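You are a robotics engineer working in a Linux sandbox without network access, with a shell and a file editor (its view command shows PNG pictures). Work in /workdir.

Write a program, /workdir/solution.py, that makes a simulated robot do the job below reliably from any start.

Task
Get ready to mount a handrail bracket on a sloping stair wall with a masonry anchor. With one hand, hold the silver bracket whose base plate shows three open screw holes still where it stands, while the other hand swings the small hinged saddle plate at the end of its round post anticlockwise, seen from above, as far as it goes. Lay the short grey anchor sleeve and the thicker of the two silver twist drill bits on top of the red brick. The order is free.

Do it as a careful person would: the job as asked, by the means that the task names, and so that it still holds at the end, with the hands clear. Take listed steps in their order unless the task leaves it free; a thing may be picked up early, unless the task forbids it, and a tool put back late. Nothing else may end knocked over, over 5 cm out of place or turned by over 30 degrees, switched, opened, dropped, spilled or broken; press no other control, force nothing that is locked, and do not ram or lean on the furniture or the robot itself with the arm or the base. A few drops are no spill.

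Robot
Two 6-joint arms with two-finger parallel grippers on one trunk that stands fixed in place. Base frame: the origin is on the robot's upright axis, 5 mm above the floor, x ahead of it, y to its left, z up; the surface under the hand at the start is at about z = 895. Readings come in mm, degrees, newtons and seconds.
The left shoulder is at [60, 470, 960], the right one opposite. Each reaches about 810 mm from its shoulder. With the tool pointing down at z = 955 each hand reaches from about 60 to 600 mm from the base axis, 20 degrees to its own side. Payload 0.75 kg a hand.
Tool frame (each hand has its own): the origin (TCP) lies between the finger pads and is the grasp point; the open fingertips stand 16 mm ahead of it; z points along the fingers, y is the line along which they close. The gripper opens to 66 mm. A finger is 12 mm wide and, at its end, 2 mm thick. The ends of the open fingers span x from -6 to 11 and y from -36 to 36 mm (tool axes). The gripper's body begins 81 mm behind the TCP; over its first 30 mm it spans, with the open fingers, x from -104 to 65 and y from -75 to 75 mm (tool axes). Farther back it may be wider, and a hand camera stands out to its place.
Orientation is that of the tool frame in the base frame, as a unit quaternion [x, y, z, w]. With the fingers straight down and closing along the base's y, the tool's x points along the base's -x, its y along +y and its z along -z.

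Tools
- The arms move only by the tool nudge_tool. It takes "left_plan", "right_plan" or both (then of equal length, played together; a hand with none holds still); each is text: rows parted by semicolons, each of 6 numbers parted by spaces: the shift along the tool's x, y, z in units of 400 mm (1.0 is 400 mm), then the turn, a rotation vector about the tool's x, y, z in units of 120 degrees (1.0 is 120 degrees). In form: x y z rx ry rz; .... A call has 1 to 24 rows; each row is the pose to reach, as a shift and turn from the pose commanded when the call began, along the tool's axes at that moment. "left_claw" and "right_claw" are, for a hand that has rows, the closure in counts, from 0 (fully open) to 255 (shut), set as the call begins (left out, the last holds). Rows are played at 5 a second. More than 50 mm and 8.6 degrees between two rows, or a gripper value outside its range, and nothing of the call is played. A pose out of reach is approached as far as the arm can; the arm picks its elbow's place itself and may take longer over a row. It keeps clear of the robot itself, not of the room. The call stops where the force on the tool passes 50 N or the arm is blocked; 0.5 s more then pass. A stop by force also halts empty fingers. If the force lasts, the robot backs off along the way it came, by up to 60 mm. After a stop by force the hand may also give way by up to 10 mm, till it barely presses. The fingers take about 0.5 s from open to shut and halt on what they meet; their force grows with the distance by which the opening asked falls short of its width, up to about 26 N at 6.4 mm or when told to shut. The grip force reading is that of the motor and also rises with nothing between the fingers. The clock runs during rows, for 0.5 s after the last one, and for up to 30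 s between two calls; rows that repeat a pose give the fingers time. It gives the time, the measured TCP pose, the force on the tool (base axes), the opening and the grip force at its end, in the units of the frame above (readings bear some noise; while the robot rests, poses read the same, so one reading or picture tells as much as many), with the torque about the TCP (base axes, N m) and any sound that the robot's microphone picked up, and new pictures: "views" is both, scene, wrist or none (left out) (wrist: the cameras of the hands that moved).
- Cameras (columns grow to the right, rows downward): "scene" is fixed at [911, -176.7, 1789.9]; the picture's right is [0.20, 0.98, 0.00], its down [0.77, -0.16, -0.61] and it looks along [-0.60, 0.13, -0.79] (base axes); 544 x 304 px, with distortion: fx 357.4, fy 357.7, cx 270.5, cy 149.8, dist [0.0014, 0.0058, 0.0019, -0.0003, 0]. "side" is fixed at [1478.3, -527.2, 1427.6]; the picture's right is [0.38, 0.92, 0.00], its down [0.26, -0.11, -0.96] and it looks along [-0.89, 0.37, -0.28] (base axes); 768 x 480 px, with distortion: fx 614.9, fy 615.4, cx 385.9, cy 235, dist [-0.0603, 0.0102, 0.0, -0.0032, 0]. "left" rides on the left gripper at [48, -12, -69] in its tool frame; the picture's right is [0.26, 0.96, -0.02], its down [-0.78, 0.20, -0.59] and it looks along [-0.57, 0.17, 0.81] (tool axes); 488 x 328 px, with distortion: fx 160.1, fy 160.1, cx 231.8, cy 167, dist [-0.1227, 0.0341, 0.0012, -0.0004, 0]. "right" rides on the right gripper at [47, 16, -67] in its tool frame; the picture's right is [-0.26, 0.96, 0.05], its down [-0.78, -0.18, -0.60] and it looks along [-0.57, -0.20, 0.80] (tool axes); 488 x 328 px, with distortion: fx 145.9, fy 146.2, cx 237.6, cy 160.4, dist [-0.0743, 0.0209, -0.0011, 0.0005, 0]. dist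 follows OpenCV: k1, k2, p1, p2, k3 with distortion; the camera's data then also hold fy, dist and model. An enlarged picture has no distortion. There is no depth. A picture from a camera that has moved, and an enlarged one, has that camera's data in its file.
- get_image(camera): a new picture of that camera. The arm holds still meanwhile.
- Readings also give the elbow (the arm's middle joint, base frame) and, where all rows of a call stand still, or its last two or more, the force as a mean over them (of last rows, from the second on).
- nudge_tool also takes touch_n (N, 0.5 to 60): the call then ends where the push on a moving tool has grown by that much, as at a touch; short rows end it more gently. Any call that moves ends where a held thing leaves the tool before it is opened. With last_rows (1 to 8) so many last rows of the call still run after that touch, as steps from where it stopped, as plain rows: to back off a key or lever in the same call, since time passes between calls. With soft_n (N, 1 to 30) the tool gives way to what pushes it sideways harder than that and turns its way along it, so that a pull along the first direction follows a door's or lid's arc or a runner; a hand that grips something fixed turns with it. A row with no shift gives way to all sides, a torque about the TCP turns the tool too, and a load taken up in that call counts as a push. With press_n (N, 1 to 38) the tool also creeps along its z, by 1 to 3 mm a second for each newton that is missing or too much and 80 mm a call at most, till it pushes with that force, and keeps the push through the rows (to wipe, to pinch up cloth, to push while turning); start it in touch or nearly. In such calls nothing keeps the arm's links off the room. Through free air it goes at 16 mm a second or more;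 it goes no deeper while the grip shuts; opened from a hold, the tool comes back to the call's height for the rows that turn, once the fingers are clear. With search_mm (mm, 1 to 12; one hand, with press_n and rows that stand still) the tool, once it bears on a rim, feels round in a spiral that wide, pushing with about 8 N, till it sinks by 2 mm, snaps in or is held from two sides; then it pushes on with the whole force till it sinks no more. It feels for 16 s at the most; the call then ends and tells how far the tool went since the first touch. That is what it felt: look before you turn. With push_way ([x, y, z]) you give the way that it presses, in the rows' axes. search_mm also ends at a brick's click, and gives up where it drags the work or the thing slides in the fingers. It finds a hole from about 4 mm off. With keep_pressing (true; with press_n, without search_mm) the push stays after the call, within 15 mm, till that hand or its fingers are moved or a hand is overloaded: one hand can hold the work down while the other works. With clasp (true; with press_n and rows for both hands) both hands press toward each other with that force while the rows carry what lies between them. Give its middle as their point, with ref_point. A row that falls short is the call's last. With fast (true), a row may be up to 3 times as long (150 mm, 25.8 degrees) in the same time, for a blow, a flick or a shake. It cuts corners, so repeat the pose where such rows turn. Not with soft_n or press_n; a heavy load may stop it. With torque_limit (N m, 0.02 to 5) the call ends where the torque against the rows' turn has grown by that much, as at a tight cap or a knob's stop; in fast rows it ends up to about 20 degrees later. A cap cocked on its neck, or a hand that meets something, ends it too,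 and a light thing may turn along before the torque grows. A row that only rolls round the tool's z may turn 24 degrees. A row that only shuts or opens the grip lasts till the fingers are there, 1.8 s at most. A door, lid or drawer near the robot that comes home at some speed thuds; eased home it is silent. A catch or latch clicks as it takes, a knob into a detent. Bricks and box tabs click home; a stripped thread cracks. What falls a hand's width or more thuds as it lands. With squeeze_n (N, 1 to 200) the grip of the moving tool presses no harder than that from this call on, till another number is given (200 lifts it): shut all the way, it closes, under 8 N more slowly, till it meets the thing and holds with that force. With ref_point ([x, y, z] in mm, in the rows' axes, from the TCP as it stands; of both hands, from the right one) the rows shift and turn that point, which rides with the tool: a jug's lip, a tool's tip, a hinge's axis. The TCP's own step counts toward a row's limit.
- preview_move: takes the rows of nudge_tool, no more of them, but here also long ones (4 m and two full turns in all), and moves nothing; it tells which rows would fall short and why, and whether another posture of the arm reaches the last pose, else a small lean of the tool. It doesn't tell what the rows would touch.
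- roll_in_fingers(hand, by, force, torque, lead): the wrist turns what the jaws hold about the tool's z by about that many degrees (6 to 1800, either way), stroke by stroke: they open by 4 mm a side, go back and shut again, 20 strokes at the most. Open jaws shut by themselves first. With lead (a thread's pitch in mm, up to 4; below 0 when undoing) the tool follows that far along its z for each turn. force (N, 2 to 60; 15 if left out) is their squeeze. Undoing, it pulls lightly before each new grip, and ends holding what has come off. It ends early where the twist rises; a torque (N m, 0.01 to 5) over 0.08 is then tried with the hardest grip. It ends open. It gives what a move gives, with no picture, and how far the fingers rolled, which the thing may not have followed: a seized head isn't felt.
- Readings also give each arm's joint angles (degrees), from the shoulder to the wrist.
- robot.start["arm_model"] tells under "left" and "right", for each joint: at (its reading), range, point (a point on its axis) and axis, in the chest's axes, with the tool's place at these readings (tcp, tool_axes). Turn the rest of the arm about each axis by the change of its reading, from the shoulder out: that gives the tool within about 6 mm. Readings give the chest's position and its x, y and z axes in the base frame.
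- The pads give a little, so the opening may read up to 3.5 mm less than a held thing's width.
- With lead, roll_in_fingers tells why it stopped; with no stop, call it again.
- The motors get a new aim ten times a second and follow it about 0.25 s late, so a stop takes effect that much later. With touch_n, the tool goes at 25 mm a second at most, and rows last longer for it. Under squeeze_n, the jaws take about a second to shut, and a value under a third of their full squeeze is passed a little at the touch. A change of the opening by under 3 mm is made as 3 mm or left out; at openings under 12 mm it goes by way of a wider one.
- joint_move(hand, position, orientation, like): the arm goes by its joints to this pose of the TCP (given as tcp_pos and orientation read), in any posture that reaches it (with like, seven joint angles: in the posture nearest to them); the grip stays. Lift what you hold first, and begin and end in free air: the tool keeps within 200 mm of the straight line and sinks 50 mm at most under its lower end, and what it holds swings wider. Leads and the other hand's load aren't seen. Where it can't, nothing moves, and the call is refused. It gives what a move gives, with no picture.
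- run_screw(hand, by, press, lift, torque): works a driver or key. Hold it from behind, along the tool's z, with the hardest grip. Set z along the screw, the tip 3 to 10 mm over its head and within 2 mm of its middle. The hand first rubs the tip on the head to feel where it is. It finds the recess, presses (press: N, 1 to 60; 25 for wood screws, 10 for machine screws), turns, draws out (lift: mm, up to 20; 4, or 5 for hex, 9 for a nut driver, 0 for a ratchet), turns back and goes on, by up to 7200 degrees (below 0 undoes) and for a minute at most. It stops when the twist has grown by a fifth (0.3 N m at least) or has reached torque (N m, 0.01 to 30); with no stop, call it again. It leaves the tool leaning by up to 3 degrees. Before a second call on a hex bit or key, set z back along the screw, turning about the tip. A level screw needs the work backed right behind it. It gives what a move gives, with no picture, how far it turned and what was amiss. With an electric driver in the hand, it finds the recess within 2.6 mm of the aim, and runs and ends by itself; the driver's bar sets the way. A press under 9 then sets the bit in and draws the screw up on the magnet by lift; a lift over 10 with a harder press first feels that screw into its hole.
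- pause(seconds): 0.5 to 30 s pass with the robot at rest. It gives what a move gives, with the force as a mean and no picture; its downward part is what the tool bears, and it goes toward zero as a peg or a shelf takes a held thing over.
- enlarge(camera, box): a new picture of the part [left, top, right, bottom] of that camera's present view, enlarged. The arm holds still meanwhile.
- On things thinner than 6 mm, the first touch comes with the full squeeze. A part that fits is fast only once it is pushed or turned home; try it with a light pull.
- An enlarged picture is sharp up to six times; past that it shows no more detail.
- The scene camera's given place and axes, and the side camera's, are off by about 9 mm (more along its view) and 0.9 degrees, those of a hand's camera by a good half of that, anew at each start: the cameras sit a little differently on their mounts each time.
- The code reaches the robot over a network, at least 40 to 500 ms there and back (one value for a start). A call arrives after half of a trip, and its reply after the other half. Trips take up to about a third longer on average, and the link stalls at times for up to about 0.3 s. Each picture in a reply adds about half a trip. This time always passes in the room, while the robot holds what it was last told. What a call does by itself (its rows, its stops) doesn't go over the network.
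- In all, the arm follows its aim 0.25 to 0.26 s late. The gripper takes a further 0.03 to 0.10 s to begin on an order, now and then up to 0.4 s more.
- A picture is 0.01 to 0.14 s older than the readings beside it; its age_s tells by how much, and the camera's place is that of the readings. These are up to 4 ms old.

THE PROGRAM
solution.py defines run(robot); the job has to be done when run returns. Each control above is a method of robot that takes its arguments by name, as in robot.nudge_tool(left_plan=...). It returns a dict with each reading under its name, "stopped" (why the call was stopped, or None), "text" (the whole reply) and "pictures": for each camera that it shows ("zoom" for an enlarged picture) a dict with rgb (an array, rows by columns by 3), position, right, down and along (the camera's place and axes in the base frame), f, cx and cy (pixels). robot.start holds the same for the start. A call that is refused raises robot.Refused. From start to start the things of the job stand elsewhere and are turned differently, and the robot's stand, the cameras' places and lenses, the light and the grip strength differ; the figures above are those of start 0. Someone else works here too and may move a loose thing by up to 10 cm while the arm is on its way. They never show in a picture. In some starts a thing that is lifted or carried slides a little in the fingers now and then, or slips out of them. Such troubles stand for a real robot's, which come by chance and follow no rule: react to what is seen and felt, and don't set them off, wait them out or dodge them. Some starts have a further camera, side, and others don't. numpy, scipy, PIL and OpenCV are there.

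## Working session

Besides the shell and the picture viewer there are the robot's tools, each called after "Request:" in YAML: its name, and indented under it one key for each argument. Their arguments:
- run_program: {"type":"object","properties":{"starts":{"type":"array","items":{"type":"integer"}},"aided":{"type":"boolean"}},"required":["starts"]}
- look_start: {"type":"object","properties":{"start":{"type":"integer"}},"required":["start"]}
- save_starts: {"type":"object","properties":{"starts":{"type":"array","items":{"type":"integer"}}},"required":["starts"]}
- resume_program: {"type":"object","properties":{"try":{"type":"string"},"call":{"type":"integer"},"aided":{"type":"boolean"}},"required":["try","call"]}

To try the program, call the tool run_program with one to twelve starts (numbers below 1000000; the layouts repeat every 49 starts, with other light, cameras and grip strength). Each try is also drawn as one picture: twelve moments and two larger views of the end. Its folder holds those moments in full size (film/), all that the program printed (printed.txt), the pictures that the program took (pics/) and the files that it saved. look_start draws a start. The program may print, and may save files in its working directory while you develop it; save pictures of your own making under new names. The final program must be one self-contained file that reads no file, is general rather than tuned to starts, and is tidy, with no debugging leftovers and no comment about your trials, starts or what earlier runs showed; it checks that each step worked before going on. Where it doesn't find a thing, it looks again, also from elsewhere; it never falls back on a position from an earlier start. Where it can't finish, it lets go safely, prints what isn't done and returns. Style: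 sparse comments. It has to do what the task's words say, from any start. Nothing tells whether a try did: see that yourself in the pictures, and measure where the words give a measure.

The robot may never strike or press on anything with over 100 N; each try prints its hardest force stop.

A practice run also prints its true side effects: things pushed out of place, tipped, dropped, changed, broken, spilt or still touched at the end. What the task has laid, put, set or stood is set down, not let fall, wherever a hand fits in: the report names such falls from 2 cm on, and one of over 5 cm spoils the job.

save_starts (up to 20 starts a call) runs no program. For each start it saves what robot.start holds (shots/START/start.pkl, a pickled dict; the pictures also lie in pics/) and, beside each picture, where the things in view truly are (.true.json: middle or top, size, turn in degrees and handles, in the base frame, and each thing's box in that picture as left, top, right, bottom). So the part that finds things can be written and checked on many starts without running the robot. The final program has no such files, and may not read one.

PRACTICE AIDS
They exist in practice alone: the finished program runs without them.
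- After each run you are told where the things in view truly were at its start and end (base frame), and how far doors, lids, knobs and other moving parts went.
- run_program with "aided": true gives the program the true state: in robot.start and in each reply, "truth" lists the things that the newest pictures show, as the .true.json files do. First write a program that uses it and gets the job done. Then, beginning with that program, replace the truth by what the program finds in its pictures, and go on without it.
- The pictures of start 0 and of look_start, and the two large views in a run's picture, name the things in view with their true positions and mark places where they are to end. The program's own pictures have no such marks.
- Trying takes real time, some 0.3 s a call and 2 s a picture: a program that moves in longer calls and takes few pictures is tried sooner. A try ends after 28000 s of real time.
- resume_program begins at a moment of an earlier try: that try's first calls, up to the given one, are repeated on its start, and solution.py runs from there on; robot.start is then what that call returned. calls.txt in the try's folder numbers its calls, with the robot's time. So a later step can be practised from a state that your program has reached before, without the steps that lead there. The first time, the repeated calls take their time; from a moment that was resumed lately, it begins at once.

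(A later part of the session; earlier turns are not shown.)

```bash
cd /workdir && cat p5_job.py
```

```text
# The job

class Job:
    bench = [(x, y) for y in (0, 240, -240, 480, -480) for x in (400, 560)]
    attempts = 6

    def __init__(self, robot):
        self.cell = Cell(robot)
        self.troubles = (Trouble, robot.Refused)
        self.table = 895.0
        self.known = {}
        self.swung = False
        self.left_at, self.laid = {}, {}
        self.goes, self.failures, self.decoys = Counter(), [], ()

    # Looking

    def obstacles(self, but):
        return [(seen.pose, shape.solids) for shape, seen in self.known.items() if shape.bulky and shape is not but]

    def scan(self, camera, shape, centre, reach, height):
        """The thing within reach of a place, however it is turned, or None."""
        blockers = [(pose, solids, 3) for pose, solids in self.obstacles(shape) if camera is self.cell and shape.bulky]
        view = camera.view(around(centre + shape.middle, reach + shape.radius, shape.middle[2]), shape.detail, blockers)
        guess = Sighting(Pose(centre), on_red=centre[2] > self.table + BRICK.height / 2, decoys=self.decoys)
        seen = view and shape.find(view, guess, reach, 180, height)
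        return replace(seen, pose=seen.pose.level()) if seen and shape.confirms(view, seen) else None

    def spots(self, near):
        return sorted((np.array([x, y, self.table]) for x, y in self.bench), key=lambda spot: size((spot - near)[:2]))

    def bare_spots(self, centre):
        """Places about a centre where the bench is light and empty for a hand's width."""
        self.clear_away()
        view = self.cell.view(around(centre, 300), 0.7)
        spots = centre + np.array(list(product(range(-240, 241, 20), range(-240, 241, 20), [0])))
        patch = np.array([point for point in product(range(-45, 46, 3), range(-45, 46, 3), [0]) if size(point) <= 45])
        return spots[sample(view.grey, view.project(spots[:, None] + patch)).min(1) > 150] if view else []

    def hover(self, arm, centre):
        """Aim a hand's camera at a part of the bench from high above it, if the arm reaches."""
        self.park(self.cell.other(arm))
        for lean in range(0, -50, -6):
            axes = attitude(heading(arm.linkage.shoulder - centre), lean)
            gaze = axes @ about_y(-16) @ Z
            pose = Pose.putting(LENS, centre + gaze * (self.table + 350 - centre[2]) / gaze[2], axes)
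            if arm.linkage.strain(pose) < 1:
                self.travel(arm, pose)
                return True
        return False

    def calibrate(self):
        """Fingertips do not show against dark things, so move on until they do."""
        for arm in [arm for arm in self.cell.arms if not arm.calibrate()]:
            for spot in self.spots(arm.linkage.shoulder / 2):
                with suppress(*self.troubles):
                    if self.hover(arm, spot) and arm.calibrate():
                        break

    def look_out(self, shape, centre):
        arm = min(self.cell.arms, key=lambda one: size(one.linkage.shoulder - centre))
        return self.scan(arm, shape, centre, 160, 8) if self.hover(arm, centre) else None

    def survey(self, shape, overview=True):
        """Find a thing on the bench with the scene camera, else from one lookout after another."""
        if shape.bulky:
            likely, spots = [], self.spots(400 * X)
            areas = [(np.array([500, y, self.table]), 270, 1) for y in (50, -450, 550)]
        else:
            likely = ([self.left_at[shape]] if shape in self.left_at else []) + [self.known[BRICK].pose.place - 140 * X]
            likely = [np.r_[place[:2], self.table] for place in likely]
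            spots = likely + self.spots(likely[0])
            areas = [(place, 130, 8) for place in likely]
        overviews = (self.scan(self.cell, shape, *area) for area in areas if overview)
        for seen in chain(overviews, (self.look_out(shape, spot) for spot in spots)):
            if seen and (seen.score > 0.8 or shape.bulky or any(size(seen.pose.place - place) < 200 for place in likely)):
                self.known[shape] = seen
                return seen
        raise Hopeless(f'the {shape.name} is nowhere in sight')

    def sight(self, arm, shape, guess, reach):
        """The thing as this hand's camera sees it, within reach of the guess."""
        view = arm.view(around(guess.pose(shape.middle), shape.radius + reach + 15, shape.middle[2] + 8), shape.detail)
        seen = view and shape.find(view, guess, reach, 4 + reach / 3, min(3 + reach / 5, 10))
        if not seen or seen.score < shape.least_score:
            self.decoys += (guess.pose.place,)
            raise Trouble(f'the {arm.side} hand does not see the {shape.name} where it was')
        return seen

    def align_scene(self, bracket):
        """Make the scene camera and the table's height agree with what a hand has seen from close by."""
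        seen = self.scan(self.cell, BRACKET, bracket.place, 70, 1)
        if seen:
            self.cell.scene_error = self.cell.scene_error + bracket.place - seen.pose.place
        self.table = bracket.place[2]
        self.known[BRACKET] = Sighting(bracket)

    # Moving

    def hindrance(self, shape):
        """The cost of a hand's pose at this thing: for being near others, and for having failed before."""
        def cost(pose, solids):
            gaps = [clearance(pose, solids, *obstacle) for obstacle in self.obstacles(shape)]
            repeats = sum(size(turn_of(pose.axes @ axes.T)) < 14 for thing, axes in self.failures if thing is shape)
            return 0.7 * repeats + 8 * sum(crowding(gap, -8, 24) for gap in gaps)
        return cost

    def travel(self, arm, goal, height=210):
        """Go over the clutter to a pose above the work."""
        for level in (height, 170, 130, 0):
            aloft = [pose.moved(max(self.table + min(level, height) - pose(TIP)[2], 0) * Z) for pose in (arm.pose, goal)]
            way = [arm.linkage.eased(pose) for pose in aloft + [goal]]
            if all(arm.path(a, b, 25) is not None for a, b in zip([arm.pose] + way, way)):
                for pose in way:
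                    if not arm.near(pose, TIP, 10):
                        arm.go(pose, aloft=True)
                return
        raise Trouble(f'the {arm.side} arm finds no way to its goal')

    def park(self, arm):
        """Wait aloft, where the hand hides little of the bench from the scene camera."""
        def hidden(pose):
            spots, eye = pose.local(np.array(self.spots(480 * X)[:6])), pose.local(self.cell.scene.eye)
            return sum(solid.hides(spots, eye, 30).sum() for solid in HAND_BODY)

        above = np.r_[arm.linkage.shoulder[:2], self.table + 300]
        ways = np.array([[190, -0.3 * above[1], 0], [235, 0, 0]])
        goal = min((Pose.putting(TIP, above + way, attitude(heading(-way), 0)) for way in ways), key=hidden)
        if size(arm.pose(TIP) - goal(TIP)) > 40:
            try:
                self.travel(arm, goal)
            except self.troubles:
                arm.swing_to(goal)

    def withdraw(self, arm):
        """Let go, back off from the work and park."""
        with suppress(*self.troubles):
            arm.release()
            if arm.pose(TIP)[2] < self.table + 100:
                arm.lift(8)
                arm.go(backed(arm.pose, 32, 3), 10)
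        with suppress(*self.troubles):
            self.park(arm)
            if arm.opening < FULL_OPENING - 1:
                arm.grip(FULL_OPENING)

    def clear_away(self):
        for arm in self.cell.arms:
            self.withdraw(arm)

    def close_in(self, arm, shape, seen, hand, stages):
        """Approach a pose on a thing, looking again at each stage."""
        for back, rise, reach in stages:
            arm.settle(backed(seen.pose @ hand, back, rise), tolerance=1 + (back + rise) / 12)
            seen = self.sight(arm, shape, seen, reach)
        return seen

    # The saddle

    def swing_saddle(self, overview):
        self.survey(BRICK)
        bracket = self.survey(BRACKET, overview)
        holder, hold, turner, twist = plan_swing(self.cell.arms, bracket, self.hindrance(BRACKET))
        self.park(turner)
        self.travel(holder, backed(bracket.pose @ hold, 50, 45))
        seen = self.sight(holder, BRACKET, bracket, 65)
        seen = self.close_in(holder, BRACKET, seen, hold, [(34, 16, 15), (12, 2, 8), (0, 0, 6)])
        holder.settle(seen.pose @ hold, PADS, 0.8)
        holder.clasp(POST_LOAD)
        holder.bear_down()
        home, seen = holder.pose, replace(seen, pose=seen.pose.level())
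        try:
            self.turn_saddle(holder, turner, twist, seen)
        finally:
            self.withdraw(turner)
            holder.settle(home, PADS, 2.5)
            angle = self.put_back(holder, hold, seen).angle
        self.withdraw(holder)
        self.align_scene(seen.pose)
        if angle < BRACKET.stop - 6:
            raise Trouble('the saddle has not stayed at its stop')
        self.swung = True

    def put_back(self, holder, hold, before):
        """Let go of the bracket and look at it; move it back if it has shifted in the hand."""
        ends = np.array([X, -X]) * 50
        for _ in range(2):
            holder.release()
            seen = self.sight(holder, BRACKET, replace(before, angle=BRACKET.stop), 40)
            if max(map(size, seen.pose.level()(ends) - before.pose(ends))) < 5:
                break
            with suppress(*self.troubles):
                holder.settle(seen.pose.level() @ hold, PADS, 1)
                holder.clasp(POST_LOAD)
                holder.settle(before.pose @ hold, PADS, 1)
        return seen

    def turn_saddle(self, holder, turner, twist, seen):
        """Turn past the stop by the give of pads and wrists, and again by more if the saddle is seen short of it."""
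        held = Bracket(seen.pose.inverse() @ holder.pose)
        self.travel(turner, backed(seen.pose @ twist.at(seen.angle), 45, 25))
        seen = self.sight(turner, held, seen, 35)
        turner.grip(RIM_OPENING + 16, 1)
        seen = self.close_in(turner, held, seen, twist.at(seen.angle), [(24, 12, 15)])
        extras, deeper = [4, 10, 14, 18], 0.0
        while seen.angle < BRACKET.stop - 2.5:
            if not extras:
                raise Trouble('the saddle is short of its stop')
            holder.check_hold()
            turner.grip(RIM_OPENING, 1)
            hand, swing = twist.at(seen.angle, deeper), BRACKET.stop - max(seen.angle, twist.first)
            seen = self.close_in(turner, held, seen, hand, [(13, 6, 10), (5, 2, 6)])
            turner.settle(seen.pose @ hand, TIP, 0.8)
            with suppress(Trouble):
                self.stroke(holder, turner, seen.pose @ BRACKET.saddle(0), swing, extras.pop(0))
            # Empty jaws have missed or lost the rim; wide ones have caught the hinge below it.
            if turner.opening <= RIM_LOAD.thinnest:
                deeper, turner.load = deeper + 2.5, None
            elif turner.opening >= RIM_LOAD.thickest:
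                deeper -= 2
            turner.release()
            turner.go(backed(turner.pose, 16, 9), 10)
            turner.grip(RIM_OPENING + 16, 1)
            seen = self.sight(turner, held, replace(seen, angle=BRACKET.stop), 15)

    @staticmethod
    def stroke(holder, turner, hinge, swing, extra):
        """Pinch the rim and turn it about the hinge, giving way where the holder is pushed aside."""
        home = holder.pose(PADS)
        turner.clasp(RIM_LOAD)
        hand, goal, swinging = hinge.inverse() @ turner.pose, turner.pose, turner.opening
        # A bracket that is held aslant from its right would pivot between the pads, unless braced.
        slant = unit(holder.pose.axes[:, 2] @ hinge.axes * [0, 1, 1])
        brace = hinge.axes @ slant * -7 * ramp(slant[1], 0.3, 0.7)
        turned, end = 0.0, swing + OVERTURN
        while turned < end - 0.5:
            give = 0.7 * (home - holder.pose(PADS)) + (0.75 * (turner.pose(TIP) - goal(TIP)) if turned else brace)
            turned = min(turned + 9.5, end)
            goal = hinge @ Pose(axes=about_z(turned)) @ hand
            turner.go(goal.moved(give))
            turner.check_hold()
            # A stiff hinge wedges the jaws apart as it lags behind them, and its stop wedges them further.
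            swinging = turner.opening if turned < max(swing, 10) else swinging
            end = swing + OVERTURN + 10 * ramp(swinging, 2, 4) + extra * ramp(turner.opening - swinging, 0.8, 0.3)

    # The rods

    def check_laid(self, rod):
        top = self.survey(BRICK).pose(BRICK.height * Z)
        seen = self.scan(self.cell, rod, top, 100, 8)
        if not seen and size(self.left_at[rod] - top) < BRICK.radius:
            seen = self.look_out(rod, top)
        if seen:
            self.laid[rod] = seen.pose

    def lay(self, rod, overview):
        brick = self.survey(BRICK)
        taken = [(brick.pose.inverse() @ pose, other.solids) for other, pose in self.laid.items()]
        pick, relay, seen = self.approach(rod, self.survey(rod, overview), brick, taken)
        arm = pick.arm
        self.pick(arm, rod, seen, pick.hand)
        on_bench = relay or arm.pose
        try:
            arm.lift(20)
            if not relay:
                self.carry(arm, rod, pick.lean, pick.hand, brick, taken)
        finally:
            if arm.holds:
                self.travel(arm, on_bench.moved(40 * Z), BRICK.height + 50)
                arm.set_down(on_bench)
            self.left_at[rod] = arm.pose(TIP)

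    def approach(self, rod, seen, brick, taken):
        """Bring a hand over the rod; plan anew if from there it is seen to be more in the way of other things."""
        hindrance = self.hindrance(rod)
        for _ in range(3):
            pick = plan_pick(self.cell.arms, rod, seen.pose, brick.pose, hindrance, taken)
            relay = pick.next_arm and plan_relay(pick, self.bare_spots(seen.pose.place), hindrance)
            self.park(self.cell.other(pick.arm))
            self.travel(pick.arm, backed(seen.pose @ pick.hand, 60, 40))
            guess, seen = seen, self.sight(pick.arm, rod, seen, 50)
            planned, found = (hindrance(one.pose @ pick.hand, hand_solids(rod.width + 10)) for one in (guess, seen))
            if found < planned + 4:
                return pick, relay, seen
        raise Trouble('the fingers have no room beside it')

    def pick(self, arm, rod, seen, hand):
        """A wrong guess of the bench's height shifts the rod along the line of sight, so feel for it and look again."""
        hand = hand.moved(seen.roomiest * X)
        arm.grip(42, 1)
        seen = self.close_in(arm, rod, seen, hand.moved(-30 * hand.axes[1, 2] * Y), [(20, 38, 15), (0, 36, 8)])
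        for _ in range(3):
            rise = self.straddle(arm, rod, seen.pose @ hand)
            if abs(rise) < 3.5:
                break
            seen = replace(seen, pose=seen.pose.moved(rise * Z))
            arm.lift(22)
            arm.grip(42, 1)
            seen = self.sight(arm, rod, seen, 15)
            arm.settle(backed(seen.pose @ hand, 0, 25), tolerance=4)
        else:
            raise Trouble('the fingertips do not come down on the bench')
        # Tilted jaws leave the bench as they shut.
        arm.grip(rod.width + 4.5, 1)
        arm.touch_down(arm.pose)
        arm.clasp(Load(rod.width - 4, rod.width + 3, rod.width + 6))

    @staticmethod
    def straddle(arm, rod, goal):
        """Set the fingertips down on both sides of a rod; gives how much higher the bench is than thought."""
        arm.grip(rod.width + 10, 1)
        arm.touch_down(goal)
        return (arm.pose(TIP) - goal(TIP))[2] - arm.opening / 2 * abs(goal.axes[2, 1])

    def carry(self, arm, rod, lean, grip, brick, taken):
        """The brick may have been moved meanwhile; the hand hides much of it, so either camera may vouch for it."""
        for _ in range(3):
            _, hand = plan_laying(arm, rod, lean, brick.pose, self.hindrance(rod), taken)
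            if hand is None:
                break
            dip = rod.radius * abs((hand @ grip.inverse()).axes[2, 0])
            self.travel(arm, backed(brick.pose @ hand, 0, 38 + dip / 2), BRICK.height + 38 + dip / 2)
            arm.check_hold()
            middle = brick.pose(BRICK.middle)
            view = self.cell.view(around(middle, BRICK.radius + 115, 40), BRICK.detail)
            afar = BRICK.find(view, brick, 115, 45, 1) if view else Sighting(brick.pose)
            moved = size(afar.pose.level()(hand.place) - brick.pose(hand.place)) > 15
            if moved and afar.score > BRICK.least_score:
                brick = replace(afar, pose=afar.pose.level())
                continue
            rods = [(arm.pose @ grip.inverse(), rod.solids, 7)] + [(brick.pose @ pose, solids, 12) for pose, solids in taken]
            near = BRICK.adjusted(arm.view(around(middle, BRICK.radius, 40), BRICK.detail, rods), brick)
            if near.score > 0.7 * BRICK.least_score:
                return arm.set_down(near.pose @ hand, dip)
            if not moved and afar.score > BRICK.least_score / 3:
                return arm.set_down(brick.pose @ hand, dip)
        raise Trouble(f'the {arm.side} hand does not get to the brick')

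    # The whole

    def attempt(self, shape):
        self.goes[shape] += 1
        overview = self.goes[shape] % 3 > 0
        try:
            if shape is BRACKET:
                self.swing_saddle(overview)
            else:
                self.lay(shape, overview)
        except self.troubles as trouble:
            print(f'{shape.name}: {trouble}')
            self.failures += [(shape, arm.pose.axes) for arm in self.cell.arms]
            self.goes[shape] += 2 * isinstance(trouble, Hopeless)
        self.clear_away()

    def undone(self):
        self.laid = {}
        for rod in self.left_at:
            with suppress(*self.troubles):
                self.check_laid(rod)
            self.clear_away()
        return [BRACKET] * (not self.swung) + [rod for rod in (BIT, SLEEVE) if rod not in self.laid]

    def work(self):
        """Do what can be done; gives the things that are left."""
        self.calibrate()
        self.clear_away()
        while True:
            undone = self.undone()
            hopeful = [shape for shape in undone if self.goes[shape] < self.attempts]
            if not hopeful:
                return undone
            self.attempt(hopeful[0])


def run(robot):
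    for shape in Job(robot).work():
        print('Not done:', 'the saddle is not at its stop' if shape is BRACKET else f'the {shape.name} is not on the brick')
```

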